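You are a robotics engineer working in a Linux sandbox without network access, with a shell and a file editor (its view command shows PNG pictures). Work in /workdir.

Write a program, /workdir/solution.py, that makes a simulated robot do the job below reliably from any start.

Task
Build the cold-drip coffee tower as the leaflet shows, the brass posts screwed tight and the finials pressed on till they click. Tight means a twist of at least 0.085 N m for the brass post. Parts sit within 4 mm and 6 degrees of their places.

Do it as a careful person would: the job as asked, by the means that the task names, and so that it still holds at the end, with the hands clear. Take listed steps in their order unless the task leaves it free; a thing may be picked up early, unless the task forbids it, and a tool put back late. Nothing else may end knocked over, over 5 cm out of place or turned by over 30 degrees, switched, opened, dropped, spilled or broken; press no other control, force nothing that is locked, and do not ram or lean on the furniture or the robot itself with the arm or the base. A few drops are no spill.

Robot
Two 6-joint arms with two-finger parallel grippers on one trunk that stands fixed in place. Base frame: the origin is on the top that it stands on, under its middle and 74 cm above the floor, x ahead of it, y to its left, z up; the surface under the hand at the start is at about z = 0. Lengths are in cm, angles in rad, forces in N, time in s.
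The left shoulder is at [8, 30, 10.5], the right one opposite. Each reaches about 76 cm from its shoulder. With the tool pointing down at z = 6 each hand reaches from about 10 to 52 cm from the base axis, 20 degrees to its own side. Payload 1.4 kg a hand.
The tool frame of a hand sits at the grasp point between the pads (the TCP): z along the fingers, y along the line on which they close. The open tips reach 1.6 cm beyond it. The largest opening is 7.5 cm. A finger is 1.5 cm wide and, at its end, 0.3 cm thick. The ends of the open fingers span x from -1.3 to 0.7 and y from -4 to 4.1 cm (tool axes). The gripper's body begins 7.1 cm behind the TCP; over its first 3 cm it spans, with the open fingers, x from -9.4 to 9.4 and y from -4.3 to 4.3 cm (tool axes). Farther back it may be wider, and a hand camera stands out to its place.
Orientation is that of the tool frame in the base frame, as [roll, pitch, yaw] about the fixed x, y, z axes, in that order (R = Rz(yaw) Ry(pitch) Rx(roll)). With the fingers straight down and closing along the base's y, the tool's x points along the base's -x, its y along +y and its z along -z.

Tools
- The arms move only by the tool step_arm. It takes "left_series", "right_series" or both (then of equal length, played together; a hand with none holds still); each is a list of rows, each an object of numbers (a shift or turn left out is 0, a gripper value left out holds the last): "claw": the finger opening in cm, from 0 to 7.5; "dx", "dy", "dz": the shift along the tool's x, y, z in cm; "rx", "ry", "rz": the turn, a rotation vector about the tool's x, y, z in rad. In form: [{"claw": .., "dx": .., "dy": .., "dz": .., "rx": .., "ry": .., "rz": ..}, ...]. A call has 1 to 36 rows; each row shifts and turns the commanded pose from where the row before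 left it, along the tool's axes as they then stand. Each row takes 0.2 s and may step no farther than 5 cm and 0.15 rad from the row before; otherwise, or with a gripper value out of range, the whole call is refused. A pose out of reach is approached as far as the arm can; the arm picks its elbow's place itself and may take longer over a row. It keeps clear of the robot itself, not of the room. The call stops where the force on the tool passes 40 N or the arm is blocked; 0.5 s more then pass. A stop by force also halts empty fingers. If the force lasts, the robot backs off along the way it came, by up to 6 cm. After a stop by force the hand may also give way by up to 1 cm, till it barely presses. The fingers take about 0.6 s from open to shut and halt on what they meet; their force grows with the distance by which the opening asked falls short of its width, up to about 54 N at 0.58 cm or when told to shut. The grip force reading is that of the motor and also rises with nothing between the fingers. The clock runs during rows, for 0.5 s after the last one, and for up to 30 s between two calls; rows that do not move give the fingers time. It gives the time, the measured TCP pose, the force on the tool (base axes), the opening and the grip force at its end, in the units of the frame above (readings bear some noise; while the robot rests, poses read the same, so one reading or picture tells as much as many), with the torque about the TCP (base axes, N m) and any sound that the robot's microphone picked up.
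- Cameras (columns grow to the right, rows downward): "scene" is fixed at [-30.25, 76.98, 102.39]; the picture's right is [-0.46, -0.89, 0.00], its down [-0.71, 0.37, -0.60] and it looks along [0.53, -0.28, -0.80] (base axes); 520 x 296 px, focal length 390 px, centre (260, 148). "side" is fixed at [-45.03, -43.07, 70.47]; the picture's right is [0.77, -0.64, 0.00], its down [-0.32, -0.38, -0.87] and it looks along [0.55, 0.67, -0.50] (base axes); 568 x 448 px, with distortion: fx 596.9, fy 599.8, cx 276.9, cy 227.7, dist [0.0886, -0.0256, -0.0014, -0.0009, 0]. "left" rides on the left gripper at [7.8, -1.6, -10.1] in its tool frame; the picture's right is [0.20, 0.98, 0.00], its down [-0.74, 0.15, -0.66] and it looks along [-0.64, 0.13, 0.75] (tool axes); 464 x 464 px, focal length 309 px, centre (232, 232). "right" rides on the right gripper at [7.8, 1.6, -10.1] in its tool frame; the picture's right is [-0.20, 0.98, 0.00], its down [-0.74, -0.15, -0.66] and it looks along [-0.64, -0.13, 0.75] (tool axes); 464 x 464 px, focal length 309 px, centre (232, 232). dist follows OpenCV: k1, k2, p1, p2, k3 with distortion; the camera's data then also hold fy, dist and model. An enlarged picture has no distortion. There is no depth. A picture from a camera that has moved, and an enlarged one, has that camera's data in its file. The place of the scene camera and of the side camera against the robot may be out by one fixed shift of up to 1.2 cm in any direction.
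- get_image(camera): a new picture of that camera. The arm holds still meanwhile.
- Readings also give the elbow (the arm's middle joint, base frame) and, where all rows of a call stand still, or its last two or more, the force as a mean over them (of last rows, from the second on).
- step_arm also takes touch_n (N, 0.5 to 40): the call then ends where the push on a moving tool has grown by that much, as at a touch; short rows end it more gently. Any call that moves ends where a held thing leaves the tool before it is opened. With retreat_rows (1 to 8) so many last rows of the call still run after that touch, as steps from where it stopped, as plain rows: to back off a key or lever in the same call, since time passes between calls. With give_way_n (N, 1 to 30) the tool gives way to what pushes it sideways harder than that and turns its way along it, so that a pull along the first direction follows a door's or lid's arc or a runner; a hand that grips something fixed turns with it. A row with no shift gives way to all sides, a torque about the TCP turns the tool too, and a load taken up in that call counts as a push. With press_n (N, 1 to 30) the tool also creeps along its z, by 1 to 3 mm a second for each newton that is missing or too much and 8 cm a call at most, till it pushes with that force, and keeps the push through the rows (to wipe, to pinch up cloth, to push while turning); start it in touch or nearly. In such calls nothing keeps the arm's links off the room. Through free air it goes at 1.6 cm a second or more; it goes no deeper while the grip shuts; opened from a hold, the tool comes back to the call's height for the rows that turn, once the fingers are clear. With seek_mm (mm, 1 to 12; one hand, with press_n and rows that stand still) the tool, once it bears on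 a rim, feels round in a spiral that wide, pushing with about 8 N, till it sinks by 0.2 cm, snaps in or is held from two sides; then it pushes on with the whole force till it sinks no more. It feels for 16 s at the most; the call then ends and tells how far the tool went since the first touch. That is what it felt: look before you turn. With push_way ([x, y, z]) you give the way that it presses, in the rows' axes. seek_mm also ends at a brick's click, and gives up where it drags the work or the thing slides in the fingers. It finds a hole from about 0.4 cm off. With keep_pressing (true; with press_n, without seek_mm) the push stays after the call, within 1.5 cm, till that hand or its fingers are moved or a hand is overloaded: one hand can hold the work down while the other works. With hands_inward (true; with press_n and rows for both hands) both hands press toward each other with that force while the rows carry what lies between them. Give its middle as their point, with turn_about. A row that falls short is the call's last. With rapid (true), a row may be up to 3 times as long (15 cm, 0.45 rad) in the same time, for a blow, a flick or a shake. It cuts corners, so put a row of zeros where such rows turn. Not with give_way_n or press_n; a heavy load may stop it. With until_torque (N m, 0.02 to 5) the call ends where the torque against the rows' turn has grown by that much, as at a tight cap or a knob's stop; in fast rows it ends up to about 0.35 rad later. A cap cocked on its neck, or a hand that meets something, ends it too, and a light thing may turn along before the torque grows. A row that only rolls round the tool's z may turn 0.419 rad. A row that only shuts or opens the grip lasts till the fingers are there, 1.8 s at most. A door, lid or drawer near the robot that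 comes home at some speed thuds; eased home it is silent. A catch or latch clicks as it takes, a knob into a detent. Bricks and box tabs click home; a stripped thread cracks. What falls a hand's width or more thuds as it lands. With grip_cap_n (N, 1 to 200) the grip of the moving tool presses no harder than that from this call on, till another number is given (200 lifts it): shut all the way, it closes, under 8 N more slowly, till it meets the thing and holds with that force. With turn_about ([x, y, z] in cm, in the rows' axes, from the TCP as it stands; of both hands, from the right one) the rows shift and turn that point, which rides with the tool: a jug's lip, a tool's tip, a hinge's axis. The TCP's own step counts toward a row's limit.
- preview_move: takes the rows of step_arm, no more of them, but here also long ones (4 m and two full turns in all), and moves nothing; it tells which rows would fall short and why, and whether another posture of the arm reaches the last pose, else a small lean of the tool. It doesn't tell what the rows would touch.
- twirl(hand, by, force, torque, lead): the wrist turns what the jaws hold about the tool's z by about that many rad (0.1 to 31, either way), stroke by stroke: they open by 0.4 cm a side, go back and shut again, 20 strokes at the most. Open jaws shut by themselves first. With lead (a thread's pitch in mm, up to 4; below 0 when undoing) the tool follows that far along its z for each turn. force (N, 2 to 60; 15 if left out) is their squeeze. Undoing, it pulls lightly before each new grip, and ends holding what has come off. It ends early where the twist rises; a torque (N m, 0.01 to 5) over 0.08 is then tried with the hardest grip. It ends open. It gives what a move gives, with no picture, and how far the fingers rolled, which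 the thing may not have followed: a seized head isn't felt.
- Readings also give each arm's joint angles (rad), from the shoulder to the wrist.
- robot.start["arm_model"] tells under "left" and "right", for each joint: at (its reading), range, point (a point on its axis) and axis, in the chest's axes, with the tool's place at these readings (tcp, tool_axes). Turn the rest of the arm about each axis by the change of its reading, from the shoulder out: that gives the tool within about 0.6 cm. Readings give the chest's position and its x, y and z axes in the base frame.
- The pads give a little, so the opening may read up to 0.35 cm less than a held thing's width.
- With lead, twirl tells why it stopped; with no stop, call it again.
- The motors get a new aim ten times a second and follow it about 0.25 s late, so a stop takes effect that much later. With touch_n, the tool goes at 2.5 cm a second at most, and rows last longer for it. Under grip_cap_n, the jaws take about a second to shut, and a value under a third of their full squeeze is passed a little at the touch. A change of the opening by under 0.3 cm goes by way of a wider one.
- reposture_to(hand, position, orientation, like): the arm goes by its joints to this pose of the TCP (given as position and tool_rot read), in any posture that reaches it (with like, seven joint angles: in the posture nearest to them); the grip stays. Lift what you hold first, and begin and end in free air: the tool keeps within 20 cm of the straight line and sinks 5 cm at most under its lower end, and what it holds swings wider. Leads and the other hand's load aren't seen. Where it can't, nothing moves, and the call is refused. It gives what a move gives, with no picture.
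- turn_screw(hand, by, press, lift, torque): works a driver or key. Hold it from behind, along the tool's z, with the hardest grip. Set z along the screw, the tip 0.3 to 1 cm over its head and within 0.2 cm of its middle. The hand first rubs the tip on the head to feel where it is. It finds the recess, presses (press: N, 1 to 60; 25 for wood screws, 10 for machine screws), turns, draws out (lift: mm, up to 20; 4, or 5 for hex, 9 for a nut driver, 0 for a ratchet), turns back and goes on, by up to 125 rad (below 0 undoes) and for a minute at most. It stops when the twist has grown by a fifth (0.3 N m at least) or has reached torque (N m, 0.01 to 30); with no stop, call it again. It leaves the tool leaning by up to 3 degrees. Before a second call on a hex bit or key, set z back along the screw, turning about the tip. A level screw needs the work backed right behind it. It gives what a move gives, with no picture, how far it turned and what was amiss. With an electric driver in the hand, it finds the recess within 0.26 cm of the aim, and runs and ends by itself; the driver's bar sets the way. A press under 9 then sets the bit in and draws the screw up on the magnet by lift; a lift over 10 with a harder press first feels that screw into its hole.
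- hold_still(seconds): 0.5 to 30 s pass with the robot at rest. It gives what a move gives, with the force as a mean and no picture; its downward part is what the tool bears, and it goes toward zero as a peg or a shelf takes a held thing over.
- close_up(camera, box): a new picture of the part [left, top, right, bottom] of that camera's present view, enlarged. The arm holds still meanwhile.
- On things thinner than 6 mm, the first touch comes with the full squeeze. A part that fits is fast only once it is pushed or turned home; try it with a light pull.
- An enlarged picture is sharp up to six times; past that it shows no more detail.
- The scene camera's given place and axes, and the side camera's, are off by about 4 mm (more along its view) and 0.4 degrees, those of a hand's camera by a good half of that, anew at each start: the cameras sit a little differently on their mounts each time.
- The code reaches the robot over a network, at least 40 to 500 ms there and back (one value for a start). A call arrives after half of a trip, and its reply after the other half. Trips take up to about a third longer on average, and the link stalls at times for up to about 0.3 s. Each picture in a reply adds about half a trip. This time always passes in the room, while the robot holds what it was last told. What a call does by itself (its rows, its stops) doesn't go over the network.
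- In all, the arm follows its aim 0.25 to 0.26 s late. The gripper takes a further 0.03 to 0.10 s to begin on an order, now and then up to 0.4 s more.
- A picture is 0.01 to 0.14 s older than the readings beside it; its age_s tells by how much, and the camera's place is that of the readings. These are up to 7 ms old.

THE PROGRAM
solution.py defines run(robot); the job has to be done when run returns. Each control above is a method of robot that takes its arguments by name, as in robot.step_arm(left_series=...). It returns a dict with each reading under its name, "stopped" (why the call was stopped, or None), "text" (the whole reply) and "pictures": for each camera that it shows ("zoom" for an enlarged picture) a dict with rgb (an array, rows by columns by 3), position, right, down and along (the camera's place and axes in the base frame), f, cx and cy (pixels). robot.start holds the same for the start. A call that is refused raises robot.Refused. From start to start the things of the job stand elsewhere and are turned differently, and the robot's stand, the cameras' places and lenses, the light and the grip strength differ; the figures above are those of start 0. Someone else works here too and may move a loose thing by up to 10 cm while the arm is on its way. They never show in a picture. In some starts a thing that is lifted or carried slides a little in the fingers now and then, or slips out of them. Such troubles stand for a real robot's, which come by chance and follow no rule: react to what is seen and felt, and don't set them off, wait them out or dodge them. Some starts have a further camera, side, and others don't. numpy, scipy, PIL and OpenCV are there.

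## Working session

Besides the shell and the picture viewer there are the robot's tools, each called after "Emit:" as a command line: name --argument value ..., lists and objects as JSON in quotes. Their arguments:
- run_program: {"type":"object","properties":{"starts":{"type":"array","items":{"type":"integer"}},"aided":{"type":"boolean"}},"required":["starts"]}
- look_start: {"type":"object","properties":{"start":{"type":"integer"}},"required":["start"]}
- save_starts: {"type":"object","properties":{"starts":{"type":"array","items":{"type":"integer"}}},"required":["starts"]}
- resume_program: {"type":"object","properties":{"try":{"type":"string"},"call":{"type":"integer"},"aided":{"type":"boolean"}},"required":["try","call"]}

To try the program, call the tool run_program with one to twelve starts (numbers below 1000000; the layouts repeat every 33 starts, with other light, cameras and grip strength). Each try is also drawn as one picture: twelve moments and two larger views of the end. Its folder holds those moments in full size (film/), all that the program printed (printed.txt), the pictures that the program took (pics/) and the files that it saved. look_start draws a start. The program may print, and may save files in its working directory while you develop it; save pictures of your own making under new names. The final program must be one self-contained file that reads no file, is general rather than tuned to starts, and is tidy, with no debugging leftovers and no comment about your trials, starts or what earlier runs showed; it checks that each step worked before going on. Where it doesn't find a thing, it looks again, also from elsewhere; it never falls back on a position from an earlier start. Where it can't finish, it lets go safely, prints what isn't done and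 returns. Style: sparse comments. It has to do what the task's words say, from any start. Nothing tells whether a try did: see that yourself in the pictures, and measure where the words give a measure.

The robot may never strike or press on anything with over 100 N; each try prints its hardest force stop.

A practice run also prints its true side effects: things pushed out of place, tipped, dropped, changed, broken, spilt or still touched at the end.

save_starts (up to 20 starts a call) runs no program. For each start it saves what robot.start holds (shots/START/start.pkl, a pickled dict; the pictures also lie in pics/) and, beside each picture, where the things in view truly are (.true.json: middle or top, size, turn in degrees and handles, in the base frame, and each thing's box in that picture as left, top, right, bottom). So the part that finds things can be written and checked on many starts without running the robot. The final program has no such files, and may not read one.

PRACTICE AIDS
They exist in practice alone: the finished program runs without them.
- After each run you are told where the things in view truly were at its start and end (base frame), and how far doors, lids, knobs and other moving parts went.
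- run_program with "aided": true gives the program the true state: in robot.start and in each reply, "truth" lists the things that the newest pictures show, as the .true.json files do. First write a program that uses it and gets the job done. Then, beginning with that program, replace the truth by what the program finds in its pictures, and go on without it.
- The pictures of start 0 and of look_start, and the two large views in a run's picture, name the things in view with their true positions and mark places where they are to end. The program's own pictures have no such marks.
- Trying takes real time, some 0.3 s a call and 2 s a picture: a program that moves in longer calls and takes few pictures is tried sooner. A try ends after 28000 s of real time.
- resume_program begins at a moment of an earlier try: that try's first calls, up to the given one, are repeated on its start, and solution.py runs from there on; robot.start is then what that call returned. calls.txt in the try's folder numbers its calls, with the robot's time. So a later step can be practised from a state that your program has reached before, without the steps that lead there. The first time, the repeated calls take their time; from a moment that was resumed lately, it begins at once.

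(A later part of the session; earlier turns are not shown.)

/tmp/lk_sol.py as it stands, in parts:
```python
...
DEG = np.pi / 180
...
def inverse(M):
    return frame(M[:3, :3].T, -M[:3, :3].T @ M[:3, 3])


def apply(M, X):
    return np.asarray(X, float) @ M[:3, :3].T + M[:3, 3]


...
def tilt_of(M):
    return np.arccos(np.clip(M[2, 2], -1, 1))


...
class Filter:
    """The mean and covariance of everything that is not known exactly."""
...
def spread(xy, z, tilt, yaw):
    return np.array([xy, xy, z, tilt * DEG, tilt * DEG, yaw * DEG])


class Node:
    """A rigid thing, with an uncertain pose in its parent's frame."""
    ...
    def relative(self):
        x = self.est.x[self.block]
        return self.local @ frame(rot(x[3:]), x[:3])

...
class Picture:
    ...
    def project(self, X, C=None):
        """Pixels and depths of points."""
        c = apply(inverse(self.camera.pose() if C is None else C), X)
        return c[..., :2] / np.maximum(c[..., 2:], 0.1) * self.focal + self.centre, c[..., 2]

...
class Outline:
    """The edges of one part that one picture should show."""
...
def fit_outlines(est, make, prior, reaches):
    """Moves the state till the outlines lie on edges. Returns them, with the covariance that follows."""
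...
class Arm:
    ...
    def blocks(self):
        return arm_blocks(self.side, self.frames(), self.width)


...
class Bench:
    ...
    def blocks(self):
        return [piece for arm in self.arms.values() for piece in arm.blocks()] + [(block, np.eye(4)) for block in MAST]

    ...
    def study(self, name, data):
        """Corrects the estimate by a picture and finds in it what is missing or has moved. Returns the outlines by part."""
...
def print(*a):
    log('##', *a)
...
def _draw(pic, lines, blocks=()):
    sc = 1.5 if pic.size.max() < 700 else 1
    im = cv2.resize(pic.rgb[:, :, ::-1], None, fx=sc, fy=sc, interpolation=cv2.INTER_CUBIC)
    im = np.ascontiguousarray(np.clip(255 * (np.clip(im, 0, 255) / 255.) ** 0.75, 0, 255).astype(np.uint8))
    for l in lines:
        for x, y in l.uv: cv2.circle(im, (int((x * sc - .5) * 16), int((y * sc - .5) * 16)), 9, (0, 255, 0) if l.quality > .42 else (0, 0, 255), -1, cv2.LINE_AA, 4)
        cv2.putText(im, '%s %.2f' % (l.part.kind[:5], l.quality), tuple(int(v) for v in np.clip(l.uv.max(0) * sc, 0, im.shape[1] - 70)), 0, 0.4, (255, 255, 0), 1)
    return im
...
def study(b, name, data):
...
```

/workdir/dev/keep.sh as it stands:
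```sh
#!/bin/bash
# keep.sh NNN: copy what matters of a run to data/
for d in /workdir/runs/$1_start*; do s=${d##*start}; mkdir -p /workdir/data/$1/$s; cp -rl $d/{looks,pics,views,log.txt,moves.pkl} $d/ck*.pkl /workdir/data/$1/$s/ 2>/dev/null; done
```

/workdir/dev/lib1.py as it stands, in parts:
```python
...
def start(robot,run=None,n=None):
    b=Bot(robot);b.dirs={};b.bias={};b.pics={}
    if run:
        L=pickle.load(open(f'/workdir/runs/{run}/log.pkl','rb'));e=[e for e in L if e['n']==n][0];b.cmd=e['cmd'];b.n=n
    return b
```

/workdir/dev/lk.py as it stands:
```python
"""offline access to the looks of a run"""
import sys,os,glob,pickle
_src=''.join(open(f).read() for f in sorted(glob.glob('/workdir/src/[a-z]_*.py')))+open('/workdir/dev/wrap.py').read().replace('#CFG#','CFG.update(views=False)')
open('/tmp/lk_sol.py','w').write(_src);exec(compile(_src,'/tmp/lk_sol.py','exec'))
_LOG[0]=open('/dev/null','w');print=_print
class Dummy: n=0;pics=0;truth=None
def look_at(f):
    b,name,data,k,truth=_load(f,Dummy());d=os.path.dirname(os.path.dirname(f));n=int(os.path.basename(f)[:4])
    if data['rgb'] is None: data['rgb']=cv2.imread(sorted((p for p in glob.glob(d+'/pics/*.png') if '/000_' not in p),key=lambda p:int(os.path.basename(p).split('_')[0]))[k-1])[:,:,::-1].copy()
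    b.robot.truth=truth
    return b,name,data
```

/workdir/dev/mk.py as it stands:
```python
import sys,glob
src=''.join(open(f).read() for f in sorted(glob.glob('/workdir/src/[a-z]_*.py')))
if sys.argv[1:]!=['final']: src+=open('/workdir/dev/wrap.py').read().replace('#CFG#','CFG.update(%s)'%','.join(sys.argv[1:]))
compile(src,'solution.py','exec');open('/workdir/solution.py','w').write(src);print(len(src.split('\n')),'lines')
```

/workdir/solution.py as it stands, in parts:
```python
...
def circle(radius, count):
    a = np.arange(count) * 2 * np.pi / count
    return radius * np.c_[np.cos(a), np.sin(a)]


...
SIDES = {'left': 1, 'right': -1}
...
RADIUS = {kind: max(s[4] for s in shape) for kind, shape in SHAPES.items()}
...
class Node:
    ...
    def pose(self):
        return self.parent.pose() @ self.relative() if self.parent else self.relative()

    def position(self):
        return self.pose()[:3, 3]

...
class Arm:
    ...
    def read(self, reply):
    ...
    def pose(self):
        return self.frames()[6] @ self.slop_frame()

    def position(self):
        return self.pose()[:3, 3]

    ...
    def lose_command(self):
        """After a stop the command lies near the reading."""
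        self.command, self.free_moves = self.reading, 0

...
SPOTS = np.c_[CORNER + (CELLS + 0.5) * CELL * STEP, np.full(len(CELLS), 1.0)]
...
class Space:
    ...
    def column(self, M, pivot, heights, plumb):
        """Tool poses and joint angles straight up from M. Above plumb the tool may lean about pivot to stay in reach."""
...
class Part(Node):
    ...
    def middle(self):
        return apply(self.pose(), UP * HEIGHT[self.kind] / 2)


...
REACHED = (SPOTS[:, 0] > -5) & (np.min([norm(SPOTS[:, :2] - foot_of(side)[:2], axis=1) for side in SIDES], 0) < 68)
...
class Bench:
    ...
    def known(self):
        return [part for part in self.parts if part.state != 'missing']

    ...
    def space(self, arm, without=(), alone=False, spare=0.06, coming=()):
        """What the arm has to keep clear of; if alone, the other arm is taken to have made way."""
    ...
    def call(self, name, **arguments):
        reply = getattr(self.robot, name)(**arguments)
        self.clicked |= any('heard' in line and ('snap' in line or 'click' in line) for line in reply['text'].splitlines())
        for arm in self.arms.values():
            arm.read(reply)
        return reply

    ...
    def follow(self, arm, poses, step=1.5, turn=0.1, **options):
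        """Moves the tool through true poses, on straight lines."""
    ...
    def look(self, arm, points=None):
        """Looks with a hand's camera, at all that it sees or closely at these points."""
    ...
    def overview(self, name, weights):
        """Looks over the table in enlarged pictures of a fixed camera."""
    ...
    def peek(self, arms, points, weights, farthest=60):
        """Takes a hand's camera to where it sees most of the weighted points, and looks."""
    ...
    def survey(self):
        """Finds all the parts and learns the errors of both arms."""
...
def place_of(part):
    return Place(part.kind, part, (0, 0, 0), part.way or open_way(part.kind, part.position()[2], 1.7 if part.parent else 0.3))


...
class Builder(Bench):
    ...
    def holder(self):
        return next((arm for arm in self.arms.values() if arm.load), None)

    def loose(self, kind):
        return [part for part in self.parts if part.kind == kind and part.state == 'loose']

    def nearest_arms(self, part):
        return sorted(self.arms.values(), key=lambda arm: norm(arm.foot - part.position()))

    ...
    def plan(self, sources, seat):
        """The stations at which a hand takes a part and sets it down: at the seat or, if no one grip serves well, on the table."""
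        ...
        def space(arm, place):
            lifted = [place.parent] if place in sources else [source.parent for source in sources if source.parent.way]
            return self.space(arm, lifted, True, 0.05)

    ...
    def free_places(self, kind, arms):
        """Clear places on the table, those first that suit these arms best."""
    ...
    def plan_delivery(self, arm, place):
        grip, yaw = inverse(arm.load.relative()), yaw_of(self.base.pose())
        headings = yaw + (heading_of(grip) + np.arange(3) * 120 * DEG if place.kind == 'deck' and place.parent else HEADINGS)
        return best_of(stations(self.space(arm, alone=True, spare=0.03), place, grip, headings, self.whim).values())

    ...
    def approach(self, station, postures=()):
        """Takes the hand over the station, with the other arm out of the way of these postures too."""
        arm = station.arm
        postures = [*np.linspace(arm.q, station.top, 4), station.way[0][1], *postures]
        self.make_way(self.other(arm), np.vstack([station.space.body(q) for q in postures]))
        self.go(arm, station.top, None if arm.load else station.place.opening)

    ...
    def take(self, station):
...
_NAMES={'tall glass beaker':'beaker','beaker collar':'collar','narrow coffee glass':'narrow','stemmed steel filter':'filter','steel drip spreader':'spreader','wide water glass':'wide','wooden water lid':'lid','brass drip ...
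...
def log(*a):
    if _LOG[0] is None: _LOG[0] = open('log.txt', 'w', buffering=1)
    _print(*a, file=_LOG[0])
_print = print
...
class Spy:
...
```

```bash
cd /workdir; cat > dev/exp6.py <<'E'

def run(robot):
    spy = Spy(robot); S = int(os.getcwd().split('start')[-1].split('_')[0]); rng = np.random.default_rng(S)
    sets = [['finial','black','lid','narrow','finial'], ['filter','brass','finial','collar','beaker'], ['valve','finial','spreader','wide','black'], ['brass','filter','deck','valve','narrow']]
    b = Builder(spy); b.survey()
    for kind in sets[S % 4]:
        try:
            b.setbacks = 0
            sources = [place_of(p) for p in b.loose(kind)]
            if not sources: continue
            arms = b.nearest_arms(sources[0].parent)[:1]
            for place in b.free_places(kind, arms)[:4]:
                try: start, end = b.plan(sources, place); break
                except Trouble: pass
            else: continue
            b.take(start); arm = start.arm; part = arm.load
            st = b.plan_delivery(arm, end.place) or end
            b.approach(st); b.look(arm)
            h = rng.choice([0, 5, 12])
            way = b.space(arm).column(arm.pose(), part.position(), [h + 0.01], -1)
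            if way: b.follow(arm, [way[0][0]], step=3)
            p0 = part.position()
            rows = [{'dy': 1.5}, {'dy': 2.5, 'claw': float(min(arm.width + 1.5, 7.5))}, {'dy': 1.5}, {'dy': 0.0}]
            r = b.call('step_arm', **{arm.side + '_series': rows}); arm.lose_command()
            arm.load, part.state = None, 'missing'
            b.parts.remove(part)
            b.call('hold_still', seconds=3)
            pts = p0 * [1, 1, 0] + np.c_[np.vstack([circle(r, 8) for r in (3, 8, 14)]), np.ones(24)]
            c = None
            for k in range(3):
                b.peek([arm], pts, None, 60)
                ts = [t for t in spy.truth or [] if _NAMES.get(t['name']) == kind and all(norm(np.array(t['centre']) - o.middle()) > 1.5 for o in b.known())]
                if ts:
                    t = min(ts, key=lambda t: norm(np.array(t['centre'])[:2] - p0[:2])); c = t
                    pts = np.array(t['centre']) + np.c_[circle(5, 8), np.zeros(8)]
            if c:
                b.rests.append(np.array(c['centre']) + np.c_[circle(RADIUS[kind] if kind not in ('brass','black','valve') else 5, 12), np.zeros(12)])
            _print(kind, 'from', p0.round(0), c and (c['centre'], c['tilt'], c['yaw']), 'heard' in r['text'] and r['text'].split('heard')[1][:12])
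            log('DROP', kind, spy.n, p0, json.dumps(c))
        except Trouble as t:
            _print(kind, t)
            if b.holder(): break
        except Exception:
            _print(traceback.format_exc()[-400:]); break
    for name in b.cameras:
        if name not in SIDES: b.overview(name, REACHED * (SPOTS[:, 0] < 66))
E
python dev/mk.py && cat dev/exp6.py >> solution.py && python -c "compile(open('solution.py').read(),'s','exec')"
```

```text
2206 lines
```

Emit:
run_program --starts '[25,26,27,28,29,30,31,32]' --aided true

```text
start 25: the program ran to its end; ended at 161 s after 101 calls; force stops 0; side effects: none; picture: runs/024_start25/film.png
truly, at the start (base frame, cm): tall glass beaker middle [45.2, 1.9, 3.7], turned 179.0 degrees; beaker collar middle [21.6, 21.4, 0.9], turned 172.0 degrees; narrow coffee glass middle [40.0, 13.2, 3.3], turned -94.0 degrees; stemmed steel filter middle [22.5, 0.4, 1.9], turned -11.0 degrees; steel drip spreader middle [24.3, 11.0, 0.9], turned -176.0 degrees; wide water glass middle [50.4, 19.6, 3.6], turned 86.0 degrees; wooden water lid middle [5.6, 9.2, 0.9], turned 15.0 degrees; brass drip valve middle [19.2, 59.0, 5.8], turned -58.0 degrees; round deck middle [43.7, 46.0, 1.9], turned -90.0 degrees; round deck middle [43.7, 63.0, 1.9], turned -90.0 degrees; black post middle [26.2, 42.7, 6.3], turned -58.0 degrees; black post middle [23.2, 47.3, 6.3], turned -58.0 degrees; black post middle [20.3, 52.0, 6.3], turned -58.0 degrees; brass post middle [30.9, 45.7, 6.7], turned -58.0 degrees; brass finial middle [15.2, 36.5, 1.1], turned 84.0 degrees; brass post middle [28.0, 50.3, 6.7], turned -58.0 degrees
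truly, at the end (base frame, cm): tall glass beaker middle [15.5, -17.4, 2.8], turned -156.0 degrees; beaker collar middle [5.7, 49.2, 0.9], turned -18.0 degrees; narrow coffee glass middle [40.0, 13.2, 3.3], turned -94.0 degrees; stemmed steel filter middle [16.6, -1.4, 1.9], turned -11.0 degrees; steel drip spreader middle [24.3, 11.0, 0.9], turned -176.0 degrees; wide water glass middle [50.4, 19.6, 3.6], turned 86.0 degrees; wooden water lid middle [5.6, 9.2, 0.9], turned 15.0 degrees; brass drip valve middle [19.2, 59.0, 5.8], turned -58.0 degrees; round deck middle [43.7, 46.0, 1.9], turned -90.0 degrees; round deck middle [43.7, 63.0, 1.9], turned -90.0 degrees; black post middle [26.2, 42.7, 6.3], turned -58.0 degrees; black post middle [23.2, 47.3, 6.3], turned -58.0 degrees; black post middle [20.3, 52.0, 6.3], turned -58.0 degrees; brass post middle [26.7, -1.2, 5.9], turned -143.0 degrees; brass finial middle [15.2, 36.5, 1.1], turned 84.0 degrees; brass post middle [28.0, 50.3, 6.7], turned -58.0 degrees
filter the filter has to be taken in another way
brass from [25. -2. 14.] ([26.7, -1.2, 5.9], 0, -143.0) : thud
finial from [ 7. 50.  9.] None False
collar from [ 7. 50. 21.] ([5.7, 49.2, 0.9], 0, -18.0) : thud
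beaker from [ 12. -12.   9.] ([15.5, -17.4, 2.8], 90, -156.0) False

start 26: the program ran to its end; ended at 241 s after 131 calls; force stops 0; side effects: none; picture: runs/024_start26/film.png
truly, at the start (base frame, cm): tall glass beaker middle [51.7, -40.0, 3.7], turned 72.0 degrees; beaker collar middle [6.0, -10.0, 0.9], turned 102.0 degrees; narrow coffee glass middle [45.3, -11.1, 3.3], turned 102.0 degrees; stemmed steel filter middle [31.4, -36.2, 1.9], turned 128.0 degrees; steel drip spreader middle [48.9, -25.9, 0.9], turned 149.0 degrees; wide water glass middle [37.4, -49.4, 3.6], turned -22.0 degrees; wooden water lid middle [18.1, -38.9, 0.9], turned -160.0 degrees; brass drip valve middle [24.1, 24.9, 5.8], turned -92.0 degrees; round deck middle [39.1, 9.3, 1.9], turned -89.0 degrees; round deck middle [38.9, 26.3, 1.9], turned -89.0 degrees; black post middle [20.7, 7.6, 6.3], turned -92.0 degrees; black post middle [20.9, 13.0, 6.3], turned -92.0 degrees; black post middle [21.1, 18.5, 6.3], turned -92.0 degrees; brass post middle [26.3, 7.3, 6.7], turned -92.0 degrees; brass post middle [26.5, 12.8, 6.7], turned -92.0 degrees; brass finial middle [14.3, -3.5, 1.1], turned -73.0 degrees
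truly, at the end (base frame, cm): tall glass beaker middle [51.7, -40.0, 3.7], turned 72.0 degrees; beaker collar middle [6.0, -10.0, 0.9], turned 102.0 degrees; narrow coffee glass middle [45.3, -11.1, 3.3], turned 102.0 degrees; stemmed steel filter middle [31.4, -36.2, 1.9], turned 128.0 degrees; steel drip spreader middle [27.3, -22.8, 0.9], turned 134.0 degrees; wide water glass middle [44.6, -24.8, 3.6], turned 22.0 degrees; wooden water lid middle [18.1, -38.9, 0.9], turned -160.0 degrees; brass drip valve middle [13.9, 13.3, 0.8], turned -63.0 degrees; round deck middle [39.1, 9.3, 1.9], turned -89.0 degrees; round deck middle [38.9, 26.3, 1.9], turned -89.0 degrees; black post middle [20.7, 7.6, 6.3], turned -92.0 degrees; black post middle [18.0, -1.9, 5.5], turned -95.0 degrees; black post middle [21.1, 18.5, 6.3], turned -92.0 degrees; brass post middle [26.3, 7.3, 6.7], turned -92.0 degrees; brass finial middle [14.3, -20.8, 1.1], turned -54.0 degrees; brass post middle [26.5, 12.8, 6.7], turned -92.0 degrees
valve from [ 7. 12.  9.] ([13.9, 13.3, 0.8], 93, -63.0) : thud
finial from [ 26. -46.  14.] ([26.5, -44.8, 1.1], 0, 174.0) : thud
spreader from [ 26. -26.  14.] ([27.3, -22.8, 0.9], 0, 134.0) : thud
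wide from [ 45. -26.   9.] ([44.6, -24.8, 3.6], 0, 22.0) False
black from [16. -3. 15.] ([18.0, -1.9, 5.5], 0, -95.0) : thud

start 27: the program ran to its end; ended at 143 s after 92 calls; force stops 0; side effects: dt filter on the floor; picture: runs/024_start27/film.png
truly, at the start (base frame, cm): tall glass beaker middle [57.8, -13.5, 3.7], turned -18.0 degrees; beaker collar middle [19.3, -29.9, 0.9], turned 106.0 degrees; narrow coffee glass middle [49.4, -45.9, 3.3], turned -126.0 degrees; stemmed steel filter middle [23.6, -20.8, 1.9], turned 66.0 degrees; steel drip spreader middle [41.8, -35.0, 0.9], turned -127.0 degrees; wide water glass middle [32.4, -28.8, 3.6], turned -1.0 degrees; wooden water lid middle [21.7, -53.2, 0.9], turned 146.0 degrees; brass drip valve middle [17.9, 9.9, 5.8], turned -106.0 degrees; round deck middle [38.1, 11.3, 1.9], turned -81.0 degrees; round deck middle [35.4, 28.0, 1.9], turned -81.0 degrees; black post middle [10.2, -6.1, 6.3], turned -106.0 degrees; black post middle [11.8, -0.8, 6.3], turned -106.0 degrees; black post middle [13.3, 4.4, 6.3], turned -106.0 degrees; brass post middle [15.6, -7.7, 6.7], turned -106.0 degrees; brass finial middle [50.1, -26.9, 1.1], turned -5.0 degrees; brass post middle [17.2, -2.4, 6.7], turned -106.0 degrees
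truly, at the end (base frame, cm): tall glass beaker middle [57.8, -13.5, 3.7], turned -18.0 degrees; beaker collar middle [19.3, -29.9, 0.9], turned 106.0 degrees; narrow coffee glass middle [41.9, -49.7, 3.3], turned -128.0 degrees; stemmed steel filter middle [-27.4, 14.3, -72.1], turned -141.0 degrees; steel drip spreader middle [41.8, -35.0, 0.9], turned -127.0 degrees; wide water glass middle [32.4, -28.8, 3.6], turned -1.0 degrees; wooden water lid middle [21.7, -53.2, 0.9], turned 146.0 degrees; brass drip valve middle [24.4, 13.4, 0.8], turned 75.0 degrees; round deck middle [38.1, 11.3, 1.9], turned -81.0 degrees; round deck middle [35.4, 28.0, 1.9], turned -81.0 degrees; black post middle [10.2, -6.1, 6.3], turned -106.0 degrees; black post middle [11.8, -0.8, 6.3], turned -106.0 degrees; black post middle [13.3, 4.4, 6.3], turned -106.0 degrees; brass post middle [31.2, -44.1, 5.9], turned 156.0 degrees; brass finial middle [50.1, -26.9, 1.1], turned -5.0 degrees; brass post middle [17.2, -2.4, 6.7], turned -106.0 degrees
brass from [ 31. -46.   9.] ([31.2, -44.1, 5.9], 0, 156.0) False
filter from [ -3. -12.  21.] ([-27.4, 14.3, -72.1], 0, -141.0) : thud
valve from [21. 22.  9.] ([24.4, 13.4, 0.8], 93, 75.0) : thud
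narrow the narrow is not where it was

start 28: the program ran to its end; ended at 177 s after 111 calls; force stops 0; side effects: none; picture: runs/024_start28/film.png
truly, at the start (base frame, cm): tall glass beaker middle [33.6, -13.1, 3.7], turned 174.0 degrees; beaker collar middle [18.6, 11.6, 0.9], turned -75.0 degrees; narrow coffee glass middle [61.3, 4.6, 3.3], turned -173.0 degrees; stemmed steel filter middle [34.0, -3.3, 1.9], turned 30.0 degrees; steel drip spreader middle [14.6, 3.0, 0.9], turned 7.0 degrees; wide water glass middle [41.8, -7.7, 3.6], turned -179.0 degrees; wooden water lid middle [58.5, 29.0, 0.9], turned -162.0 degrees; brass drip valve middle [25.1, 61.8, 5.8], turned -83.0 degrees; round deck middle [43.2, 48.9, 1.9], turned -85.0 degrees; round deck middle [41.8, 65.8, 1.9], turned -85.0 degrees; black post middle [24.4, 44.1, 6.3], turned -83.0 degrees; black post middle [23.7, 49.6, 6.3], turned -83.0 degrees; black post middle [23.1, 55.0, 6.3], turned -83.0 degrees; brass post middle [29.9, 44.7, 6.7], turned -83.0 degrees; brass finial middle [22.8, 36.5, 1.1], turned -128.0 degrees; brass post middle [29.3, 50.2, 6.7], turned -83.0 degrees
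truly, at the end (base frame, cm): tall glass beaker middle [33.6, -13.1, 3.7], turned 174.0 degrees; beaker collar middle [18.6, 11.6, 0.9], turned -75.0 degrees; narrow coffee glass middle [11.0, 40.9, 2.4], turned 41.0 degrees; stemmed steel filter middle [34.0, -3.3, 1.9], turned 30.0 degrees; steel drip spreader middle [14.6, 3.0, 0.9], turned 7.0 degrees; wide water glass middle [41.8, -7.7, 3.6], turned -179.0 degrees; wooden water lid middle [22.4, -6.2, 0.9], turned 139.0 degrees; brass drip valve middle [25.1, 61.8, 5.8], turned -83.0 degrees; round deck middle [43.2, 48.9, 1.9], turned -85.0 degrees; round deck middle [41.8, 65.8, 1.9], turned -85.0 degrees; black post middle [31.9, 8.3, 5.5], turned -155.0 degrees; black post middle [23.7, 49.6, 6.3], turned -83.0 degrees; black post middle [23.1, 55.0, 6.3], turned -83.0 degrees; brass post middle [29.9, 44.7, 6.7], turned -83.0 degrees; brass finial middle [9.4, 54.5, 1.1], turned -95.0 degrees; brass post middle [29.3, 50.2, 6.7], turned -83.0 degrees
finial the left arm was stopped: out of reach
black from [31.  7. 14.] ([31.9, 8.3, 5.5], 0, -155.0) : thud
lid from [21. -7. 21.] ([22.4, -6.2, 0.9], 0, 139.0) : thud
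narrow from [12. 50.  9.] ([11.0, 40.9, 2.4], 90, 41.0) : thud
finial from [12. 55. 21.] ([9.4, 54.5, 1.1], 0, -95.0) : thud

start 29: the program ran to its end; ended at 177 s after 119 calls; force stops 0; side effects: none; picture: runs/024_start29/film.png
truly, at the start (base frame, cm): tall glass beaker middle [25.0, -37.4, 3.7], turned 177.0 degrees; beaker collar middle [50.6, -20.0, 0.9], turned -84.0 degrees; narrow coffee glass middle [56.1, -35.8, 3.3], turned 23.0 degrees; stemmed steel filter middle [23.6, -8.4, 1.9], turned 118.0 degrees; steel drip spreader middle [30.4, -26.2, 0.9], turned -169.0 degrees; wide water glass middle [43.0, -30.5, 3.6], turned -108.0 degrees; wooden water lid middle [20.0, -52.2, 0.9], turned -143.0 degrees; brass drip valve middle [24.4, 22.2, 5.8], turned -85.0 degrees; round deck middle [39.6, 10.4, 1.9], turned -90.0 degrees; round deck middle [39.6, 27.4, 1.9], turned -90.0 degrees; black post middle [23.0, 4.5, 6.3], turned -85.0 degrees; black post middle [22.5, 10.0, 6.3], turned -85.0 degrees; black post middle [22.1, 15.5, 6.3], turned -85.0 degrees; brass post middle [28.6, 5.0, 6.7], turned -85.0 degrees; brass finial middle [8.7, -3.1, 1.1], turned 6.0 degrees; brass post middle [28.1, 10.5, 6.7], turned -85.0 degrees
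truly, at the end (base frame, cm): tall glass beaker middle [4.4, 16.4, 2.8], turned 79.0 degrees; beaker collar middle [35.7, -44.2, 0.9], turned -147.0 degrees; narrow coffee glass middle [56.1, -35.8, 3.3], turned 23.0 degrees; stemmed steel filter middle [45.6, -49.5, 1.9], turned 35.0 degrees; steel drip spreader middle [30.4, -26.2, 0.9], turned -169.0 degrees; wide water glass middle [43.0, -30.5, 3.6], turned -108.0 degrees; wooden water lid middle [20.0, -52.2, 0.9], turned -143.0 degrees; brass drip valve middle [24.4, 22.2, 5.8], turned -85.0 degrees; round deck middle [39.6, 10.4, 1.9], turned -90.0 degrees; round deck middle [39.6, 27.4, 1.9], turned -90.0 degrees; black post middle [23.0, 4.5, 6.3], turned -85.0 degrees; black post middle [22.5, 10.0, 6.3], turned -85.0 degrees; black post middle [22.1, 15.5, 6.3], turned -85.0 degrees; brass post middle [28.6, 5.0, 6.7], turned -85.0 degrees; brass finial middle [8.7, -3.1, 1.1], turned 6.0 degrees; brass post middle [28.1, 10.5, 6.7], turned -85.0 degrees
filter from [ 36. -46.  21.] ([45.6, -49.5, 1.9], 0, 35.0) : thud
brass from [12.  7.  9.] None False
finial from [ 35. -41.  14.] None False
collar from [ 36. -46.  14.] ([35.7, -44.2, 0.9], 0, -147.0) : thud
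beaker from [11.  7.  9.] ([4.4, 16.4, 2.8], 90, 79.0) False

start 30: the program ran to its end; ended at 194 s after 128 calls; force stops 0; side effects: none; picture: runs/024_start30/film.png
truly, at the start (base frame, cm): tall glass beaker middle [48.0, -24.2, 3.7], turned 90.0 degrees; beaker collar middle [58.2, 2.8, 0.9], turned 43.0 degrees; narrow coffee glass middle [62.4, 14.0, 3.3], turned 42.0 degrees; stemmed steel filter middle [13.6, -13.7, 1.9], turned 9.0 degrees; steel drip spreader middle [23.7, 2.8, 0.9], turned 150.0 degrees; wide water glass middle [11.8, 5.4, 3.6], turned -115.0 degrees; wooden water lid middle [25.6, -15.2, 0.9], turned -157.0 degrees; brass drip valve middle [24.6, 50.0, 5.8], turned -89.0 degrees; round deck middle [43.8, 37.2, 1.9], turned -94.0 degrees; round deck middle [44.9, 54.1, 1.9], turned -94.0 degrees; black post middle [22.2, 32.5, 6.3], turned -89.0 degrees; black post middle [22.1, 38.0, 6.3], turned -89.0 degrees; black post middle [21.9, 43.5, 6.3], turned -89.0 degrees; brass post middle [27.8, 32.6, 6.7], turned -89.0 degrees; brass finial middle [22.4, 8.9, 1.1], turned 59.0 degrees; brass post middle [27.7, 38.1, 6.7], turned -89.0 degrees
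truly, at the end (base frame, cm): tall glass beaker middle [48.0, -24.2, 3.7], turned 90.0 degrees; beaker collar middle [58.2, 2.8, 0.9], turned 43.0 degrees; narrow coffee glass middle [62.4, 14.0, 3.3], turned 42.0 degrees; stemmed steel filter middle [13.6, -13.7, 1.9], turned 9.0 degrees; steel drip spreader middle [23.5, 15.3, 0.9], turned 159.0 degrees; wide water glass middle [26.8, 3.6, 3.6], turned -89.0 degrees; wooden water lid middle [25.6, -15.2, 0.9], turned -157.0 degrees; brass drip valve middle [24.7, 57.6, 0.8], turned -76.0 degrees; round deck middle [43.8, 37.2, 1.9], turned -94.0 degrees; round deck middle [44.9, 54.1, 1.9], turned -94.0 degrees; black post middle [17.6, 8.4, 5.5], turned 175.0 degrees; black post middle [22.1, 38.0, 6.3], turned -89.0 degrees; black post middle [21.9, 43.5, 6.3], turned -89.0 degrees; brass post middle [27.8, 32.6, 6.7], turned -89.0 degrees; brass finial middle [16.9, -1.7, 1.1], turned 42.0 degrees; brass post middle [27.7, 38.1, 6.7], turned -89.0 degrees
valve from [31. 60.  9.] ([24.7, 57.6, 0.8], 93, -76.0) : thud
finial from [16. -2.  9.] ([16.9, -1.7, 1.1], 0, 42.0) False
spreader from [21. 12. 21.] ([23.5, 15.3, 0.9], 0, 159.0) : thud
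wide from [26.  3. 14.] ([26.8, 3.6, 3.6], 0, -89.0) : thud
black from [16.  7. 14.] ([17.6, 8.4, 5.5], 0, 175.0) False

start 31: the program ran to its end; ended at 228 s after 127 calls; force stops 0; side effects: none; picture: runs/024_start31/film.png
truly, at the start (base frame, cm): tall glass beaker middle [38.4, -13.3, 3.7], turned 93.0 degrees; beaker collar middle [23.4, -1.3, 0.9], turned -16.0 degrees; narrow coffee glass middle [54.6, -10.5, 3.3], turned 130.0 degrees; stemmed steel filter middle [54.9, 2.3, 1.9], turned -37.0 degrees; steel drip spreader middle [28.5, -19.7, 0.9], turned 45.0 degrees; wide water glass middle [32.9, -3.6, 3.6], turned -118.0 degrees; wooden water lid middle [10.1, -4.1, 0.9], turned -54.0 degrees; brass drip valve middle [28.8, 49.0, 5.8], turned -89.0 degrees; round deck middle [43.7, 36.0, 1.9], turned -90.0 degrees; round deck middle [43.7, 53.0, 1.9], turned -90.0 degrees; black post middle [26.3, 31.4, 6.3], turned -89.0 degrees; black post middle [26.2, 36.9, 6.3], turned -89.0 degrees; black post middle [26.1, 42.4, 6.3], turned -89.0 degrees; brass post middle [31.9, 31.6, 6.7], turned -89.0 degrees; brass finial middle [12.5, 43.0, 1.1], turned -69.0 degrees; brass post middle [31.8, 37.1, 6.7], turned -89.0 degrees
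truly, at the end (base frame, cm): tall glass beaker middle [38.4, -13.3, 3.7], turned 93.0 degrees; beaker collar middle [23.4, -1.3, 0.9], turned -16.0 degrees; narrow coffee glass middle [32.6, -34.7, 3.3], turned 103.0 degrees; stemmed steel filter middle [20.2, 6.7, 1.2], turned -86.0 degrees; steel drip spreader middle [28.5, -19.7, 0.9], turned 45.0 degrees; wide water glass middle [32.9, -3.6, 3.6], turned -118.0 degrees; wooden water lid middle [10.1, -4.1, 0.9], turned -54.0 degrees; brass drip valve middle [12.2, 54.7, 0.8], turned 55.0 degrees; round deck middle [41.3, -25.5, 0.5], turned -165.0 degrees; round deck middle [43.7, 53.0, 1.9], turned -90.0 degrees; black post middle [26.3, 31.4, 6.3], turned -89.0 degrees; black post middle [26.2, 36.9, 6.3], turned -89.0 degrees; black post middle [26.1, 42.4, 6.3], turned -89.0 degrees; brass post middle [12.2, 7.6, 5.9], turned -167.0 degrees; brass finial middle [12.5, 43.0, 1.1], turned -69.0 degrees; brass post middle [31.8, 37.1, 6.7], turned -89.0 degrees
brass from [11.  7. 14.] ([12.2, 7.6, 5.9], 0, -167.0) : thud
filter from [26.  7. 21.] ([20.2, 6.7, 1.2], 113, -86.0) : thud
deck from [ 40. -26.  13.] ([41.3, -25.5, 0.5], 0, -165.0) : thud
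valve from [16. 50.  9.] ([12.2, 54.7, 0.8], 93, 55.0) False
narrow from [ 26. -31.  14.] ([32.6, -34.7, 3.3], 0, 103.0) : thud

start 32: the program ran to its end; ended at 237 s after 128 calls; force stops 0; side effects: none; picture: runs/024_start32/film.png
truly, at the start (base frame, cm): tall glass beaker middle [2.3, -14.7, 3.7], turned 80.0 degrees; beaker collar middle [61.6, -23.5, 0.9], turned -124.0 degrees; stemmed steel filter middle [45.1, -20.1, 1.9], turned -167.0 degrees; steel drip spreader middle [21.6, -14.9, 0.9], turned -76.0 degrees; wide water glass middle [21.1, -43.7, 3.6], turned 1.0 degrees; wooden water lid middle [37.8, -17.8, 0.9], turned -176.0 degrees; brass drip valve middle [22.8, 28.8, 5.8], turned -90.0 degrees; round deck middle [43.1, 19.9, 1.9], turned -85.0 degrees; round deck middle [41.6, 36.8, 1.9], turned -85.0 degrees; black post middle [19.9, 11.4, 6.3], turned -90.0 degrees; black post middle [19.9, 16.9, 6.3], turned -90.0 degrees; black post middle [19.9, 22.3, 6.3], turned -90.0 degrees; brass post middle [25.5, 11.3, 6.7], turned -90.0 degrees; brass post middle [25.5, 16.8, 6.7], turned -90.0 degrees; brass finial middle [21.9, 0.3, 1.1], turned -58.0 degrees; brass post middle [25.5, 22.3, 6.7], turned -90.0 degrees
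truly, at the end (base frame, cm): tall glass beaker middle [2.3, -14.7, 3.7], turned 80.0 degrees; beaker collar middle [61.6, -23.5, 0.9], turned -124.0 degrees; narrow coffee glass middle [30.6, -39.0, 3.3], turned 14.0 degrees; stemmed steel filter middle [45.1, -20.1, 1.9], turned -167.0 degrees; steel drip spreader middle [21.6, -14.9, 0.9], turned -76.0 degrees; wide water glass middle [21.1, -43.7, 3.6], turned 1.0 degrees; wooden water lid middle [40.3, -34.9, 0.9], turned 143.0 degrees; brass drip valve middle [22.8, 28.8, 5.8], turned -90.0 degrees; round deck middle [43.1, 19.9, 1.9], turned -85.0 degrees; round deck middle [41.6, 36.8, 1.9], turned -85.0 degrees; black post middle [17.7, -2.2, 5.5], turned -89.0 degrees; black post middle [19.9, 16.8, 6.3], turned -90.0 degrees; black post middle [19.9, 22.3, 6.3], turned -90.0 degrees; brass post middle [25.5, 11.3, 6.7], turned -90.0 degrees; brass post middle [25.5, 16.8, 6.7], turned -90.0 degrees; brass finial middle [43.2, 47.3, 0.9], turned 173.0 degrees
finial from [26. 41. 21.] None : thud
black from [17. -3.  9.] ([17.7, -2.2, 5.5], 0, -89.0) False
lid from [ 41. -36.  21.] ([40.3, -34.9, 0.9], 0, 143.0) : thud
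narrow from [ 30. -41.  14.] ([30.6, -39.0, 3.3], 0, 14.0) : thud
finial from [ 31. -17.  14.] ([43.2, 47.3, 0.9], 90, 173.0) : thud
```

```bash
cd /workdir; export OMP_NUM_THREADS=1; dev/keep.sh 024; grep -n "STEP 15" data/023/19/log.txt; awk '/^STEP 15/{f=1} f' data/023/19/log.txt | cut -c1-200 | head -50; awk '/^STEP 13/{f=1} f' data/023/19/log.txt | cut -c1-200 | head -16
```

```text
748:STEP 15 finial call 520 t 1115.1 cpu 71
STEP 15 finial call 520 t 1115.1 cpu 71
 > carry Place(finial [ 50.23 -22.19  -0.02]) Place(finial [ 33.87 -17.8   22.47])
 > plan Place(finial [ 50.23 -22.19  -0.02]) Place(finial [ 33.87 -17.8   22.47])
 < plan [St(r finial h24 lean28 cost3.0 at [ 50.23 -22.19  -0.02]) .. St(r finial h24 lean28 cost1.8 at [ 33.87 -17.8   22.47])]  cpu0.8
 > take St(r finial h24 lean28 cost3.0 at [ 50.23 -22.19  -0.02])
   521 t1123 step r n25 claw 4.2  [50.27, -21.13, 12.3] F [5.4, 0.2, 1.3] Tz 0.03 w 4.17 0.0  
   522 look right f309 cpu0.1 finiaL:0.71/87 
   523 t1126 step r n8   [50.55, -20.57, 6.17] F [0.1, -0.9, 2.2] Tz 0.06 w 4.17 0.1  
   524 look right f309 cpu0.1 baseB:0.79/5 finiaL:0.85/100 
   525 t1129 step r n6   [50.8, -20.81, 3.47] F [0.1, -1.2, 2.1] Tz -0.01 w 4.17 0.1  
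   526 t1131 step r n1 claw 0.0 {'grip_cap_n': 200} [50.85, -20.96, 3.39] F [-1.2, 0.3, 1.4] Tz 0.01 w 0.0 46.4  
   527 t1132 step r n1 claw 4.2  [50.84, -20.89, 3.4] F [-2.2, -0.3, 1.0] Tz 0.02 w 4.23 0.2  
   528 t1135 step r n7   [51.67, -20.16, 12.67] F [0.5, 0.8, -3.0] Tz 0.0 w 4.23 0.0  
## the fingers missed the finial; trying again
 > carry Place(finial [ 50.22 -22.18  -0.01]) Place(finial [ 33.86 -17.81  22.47])
 > plan Place(finial [ 50.22 -22.18  -0.01]) Place(finial [ 33.86 -17.81  22.47])
 < plan [St(r finial h24 lean28 cost3.2 at [ 50.22 -22.18  -0.01]) .. St(r finial h24 lean28 cost1.9 at [ 33.86 -17.81  22.47])]  cpu0.9
 > take St(r finial h24 lean28 cost3.2 at [ 50.22 -22.18  -0.01])
   529 t1137 step r n4 claw 4.2  [50.56, -21.39, 12.47] F [-0.6, -0.1, -1.8] Tz 0.0 w 4.23 0.1  
   530 look right f309 cpu0.2 finiaL:0.81/82 
   531 t1141 step r n8   [50.7, -20.84, 6.21] F [-1.1, -1.0, 0.6] Tz 0.04 w 4.23 0.0  
   532 look right f309 cpu0.1 baseB:0.80/4 finiaL:0.86/100 
   533 t1144 step r n6   [50.82, -20.92, 3.42] F [0.0, -0.3, 1.8] Tz 0.07 w 4.23 0.1  
   534 t1145 step r n1 claw 0.0 {'grip_cap_n': 200} [50.87, -21.0, 3.31] F [-2.7, -0.5, 0.8] Tz -0.01 w 0.01 44.2  
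   535 t1146 step r n1 claw 4.2  [50.87, -20.96, 3.28] F [0.9, 0.3, 1.1] Tz 0.01 w 4.17 0.0  
   536 t1148 step r n7   [51.73, -20.36, 12.72] F [-0.1, 0.7, -2.8] Tz 0.0 w 4.17 0.1  
## the fingers missed the finial; trying again
 > carry Place(finial [ 50.22 -22.18  -0.01]) Place(finial [ 33.84 -17.82  22.47])
 > plan Place(finial [ 50.22 -22.18  -0.01]) Place(finial [ 33.84 -17.82  22.47])
 < plan [St(r finial h24 lean28 cost3.0 at [ 50.22 -22.18  -0.01]) .. St(r finial h24 lean28 cost1.9 at [ 33.84 -17.82  22.47])]  cpu0.9
 > take St(r finial h24 lean28 cost3.0 at [ 50.22 -22.18  -0.01])
   537 t1151 step r n4 claw 4.2  [50.56, -21.36, 12.48] F [-1.5, 0.2, -2.6] Tz -0.02 w 4.17 0.1  
   538 look right f309 cpu0.1 finiaL:0.82/79 
   539 t1154 step r n8   [50.74, -20.99, 6.21] F [0.5, -0.8, 2.5] Tz 0.01 w 4.17 0.1  
   540 look right f309 cpu0.1 baseB:0.79/4 finiaL:0.86/100 
   541 t1157 step r n6   [50.84, -21.11, 3.32] F [0.0, 0.3, 1.9] Tz -0.04 w 4.17 0.0  
   542 t1159 step r n1 claw 0.0 {'grip_cap_n': 200} [50.88, -21.08, 3.3] F [-0.6, -1.6, 2.0] Tz 0.0 w 0.03 46.0  
   543 t1160 step r n1 claw 4.2  [50.79, -21.1, 3.19] F [0.1, -0.1, -0.6] Tz -0.03 w 4.25 0.1  
   544 t1162 step r n7   [51.68, -20.43, 12.63] F [1.1, 0.3, -1.9] Tz -0.08 w 4.25 0.0  
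## the fingers missed the finial; trying again
 > carry Place(finial [ 50.23 -22.19  -0.02]) Place(finial [ 33.82 -17.81  22.47])
 > plan Place(finial [ 50.23 -22.19  -0.02]) Place(finial [ 33.82 -17.81  22.47])
 < plan [St(r finial h18 lean28 cost3.2 at [ 50.23 -22.19  -0.02]) .. St(r finial h24 lean28 cost1.9 at [ 33.82 -17.81  22.47])]  cpu0.8
 > take St(r finial h18 lean28 cost3.2 at [ 50.23 -22.19  -0.02])
   545 t1165 step r n4 claw 4.2  [50.47, -21.03, 12.57] F [-3.3, -1.0, -1.8] Tz 0.03 w 4.25 0.1  
   546 look right f309 cpu0.2 finiaL:0.78/79 
   547 t1168 step r n8   [50.61, -20.68, 6.09] F [-0.2, -0.5, 1.5] Tz 0.03 w 4.25 0.1  
   548 look right f309 cpu0.1 baseB:0.88/3 finiaL:0.83/100 
   549 t1171 step r n6   [50.89, -20.8, 3.23] F [0.3, -0.1, 1.0] Tz 0.01 w 4.25 0.0  
   550 t1173 step r n1 claw 0.0 {'grip_cap_n': 200} [50.9, -20.9, 3.05] F [2.2, 0.3, 0.7] Tz -0.01 w 0.03 46.2  
STEP 13 finial call 474 t 1031.2 cpu 64
 > carry Place(finial [ 50.24 -22.19  -0.02]) Place(finial [ 42.2  -13.07  22.46])
 > plan Place(finial [ 50.24 -22.19  -0.02]) Place(finial [ 42.2  -13.07  22.46])
 < plan [St(r finial h24 lean40 cost2.5 at [ 22.57 -11.58  -0.  ]) .. St(r finial h24 lean40 cost2.0 at [ 42.2  -13.07  22.46])]  cpu1.6
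 > take St(r finial h24 lean40 cost2.5 at [ 22.57 -11.58  -0.  ])
   475 t1037 step l n12   [33.22, 22.78, 49.87] F [0.2, -0.8, 1.4] Tz 0.06 w 7.19 0.2  
   476 t1042 step r n19 claw 4.2  [20.75, -10.52, 12.3] F [0.7, 2.4, 1.4] Tz 0.09 w 4.14 0.0  
   477 look right f309 cpu0.3 baseB:0.86/78 deckB:0.84/48 collaB:0.77/30 beakeB:0.90/32 narroB:0.70/17 finiaL:0.88/100 finiaL:0.81/79 brassB:0.84/65 brassB:0.72/65 blackB:0.85/47 blackB:0.73/8 
   478 t1045 step r n7   [20.89, -10.52, 5.76] F [0.6, 0.6, 1.3] Tz 0.02 w 4.14 0.0  
   479 look right f309 cpu0.3 baseB:0.80/72 deckB:0.94/8 collaB:0.75/14 beakeB:0.59/26 finiaL:0.85/55 finiaL:0.86/100 brassB:0.79/36 brassB:0.80/70 
   480 t1048 step r n5   [20.94, -10.41, 3.14] F [-0.3, 0.6, 1.8] Tz -0.04 w 4.14 0.2  
   481 t1049 step r n1 claw 0.0 {'grip_cap_n': 200} [20.99, -10.28, 3.18] F [-0.3, -0.6, -0.7] Tz 0.01 w 1.67 59.9  
   482 t1052 step r n7   [21.23, -10.35, 12.4] F [-0.3, 0.3, -1.8] Tz 0.0 w 1.67 60.0  
 > set_down St(r finial h18 lean40 cost2.0 at [ 42.19 -13.07  22.47])
   483 t1056 step r n16   [41.37, -12.8, 28.74] F [-1.6, -1.2, -3.4] Tz -0.06 w 1.67 60.0  
   484 look right f309 cpu0.2 deckB:0.89/44 finiaH:0.91/56 blackB:0.78/26 
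```

```bash
cd /workdir; export OMP_NUM_THREADS=1; cat > /tmp/t.py <<'E'
exec(open('/workdir/dev/lk.py').read())
ims=[]
for n in (479,524,540,548):
    b,name,data=look_at('data/023/19/looks/%04d.pkl'%n);out=b.study(name,data);pic=Picture(b.cameras[name],data);arm=b.arms[name]
    im=_draw(pic,out.values())
    for blk,M in arm.blocks()[:4]:
        uv=pic.project(apply(M,blk.corners))[0]*1.5
        cv2.polylines(im,[cv2.convexHull(uv.astype(np.int32))],True,(0,255,255),1)
    p=min([p for p in out if p.kind=='finial'],key=lambda p:norm(p.position()-arm.position()))
    print(n,'fin in tool',apply(inverse(arm.pose()),p.position()),'arm',arm.position(),'cam',b.cameras[name].relative()[:3,3],b.est.x[b.cameras[name].block])
    # free depth fit
    est=Filter();pc=copy.copy(pic);pc.camera=Node(est,'c',pic.camera.pose(),np.zeros(6));nd=Node(est,'finial',p.pose(),spread(1.5,1.5,3,0))
    ls,P=fit_outlines(est,lambda:[Outline(pc,nd,[],b.blocks())],(est.x.copy(),est.P.copy()),(4,3,3))
    print('   free',nd.position()-p.position(),ls[0].quality,out[p].quality,tilt_of(nd.pose())/DEG)
    ims.append(im)
cv2.imwrite('my/t.png',np.vstack([np.hstack(ims[:2]),np.hstack(ims[2:])]))
E
python /tmp/t.py
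```

```text
479 fin in tool [2.44 0.18 3.96] arm [ 22.03 -11.98   4.6 ] cam [  8.2    1.68 -10.5 ] [-0.02  0.02 -0.63  0.   -0.    0.  ]
   free [-0.03  0.01  0.02] 0.8599158010677718 0.8572831526687096 0.7383664492756219
524 fin in tool [ 3.56 -1.04  3.73] arm [ 50.78 -20.96   5.07] cam [  8.19   1.68 -10.56] [-0.02  0.06 -0.66  0.   -0.    0.  ]
   free [ 0.01 -0.01  0.  ] 0.8726727881809542 0.8474714241290988 0.5690528136484088
540 fin in tool [ 3.74 -0.63  3.8 ] arm [ 51.06 -21.25   5.2 ] cam [  8.19   1.68 -10.54] [-0.02  0.05 -0.65  0.   -0.    0.  ]
   free [ 0.04 -0.01 -0.04] 0.8751832732020101 0.859212628029165 0.6117330856400913
548 fin in tool [ 3.55 -0.97  3.9 ] arm [ 50.87 -21.1    5.19] cam [  8.18   1.68 -10.55] [-0.02  0.06 -0.65  0.   -0.    0.  ]
   free [-0.15 -0.01  0.07] 0.8881305315136956 0.825743871052498 1.04255231003779
```

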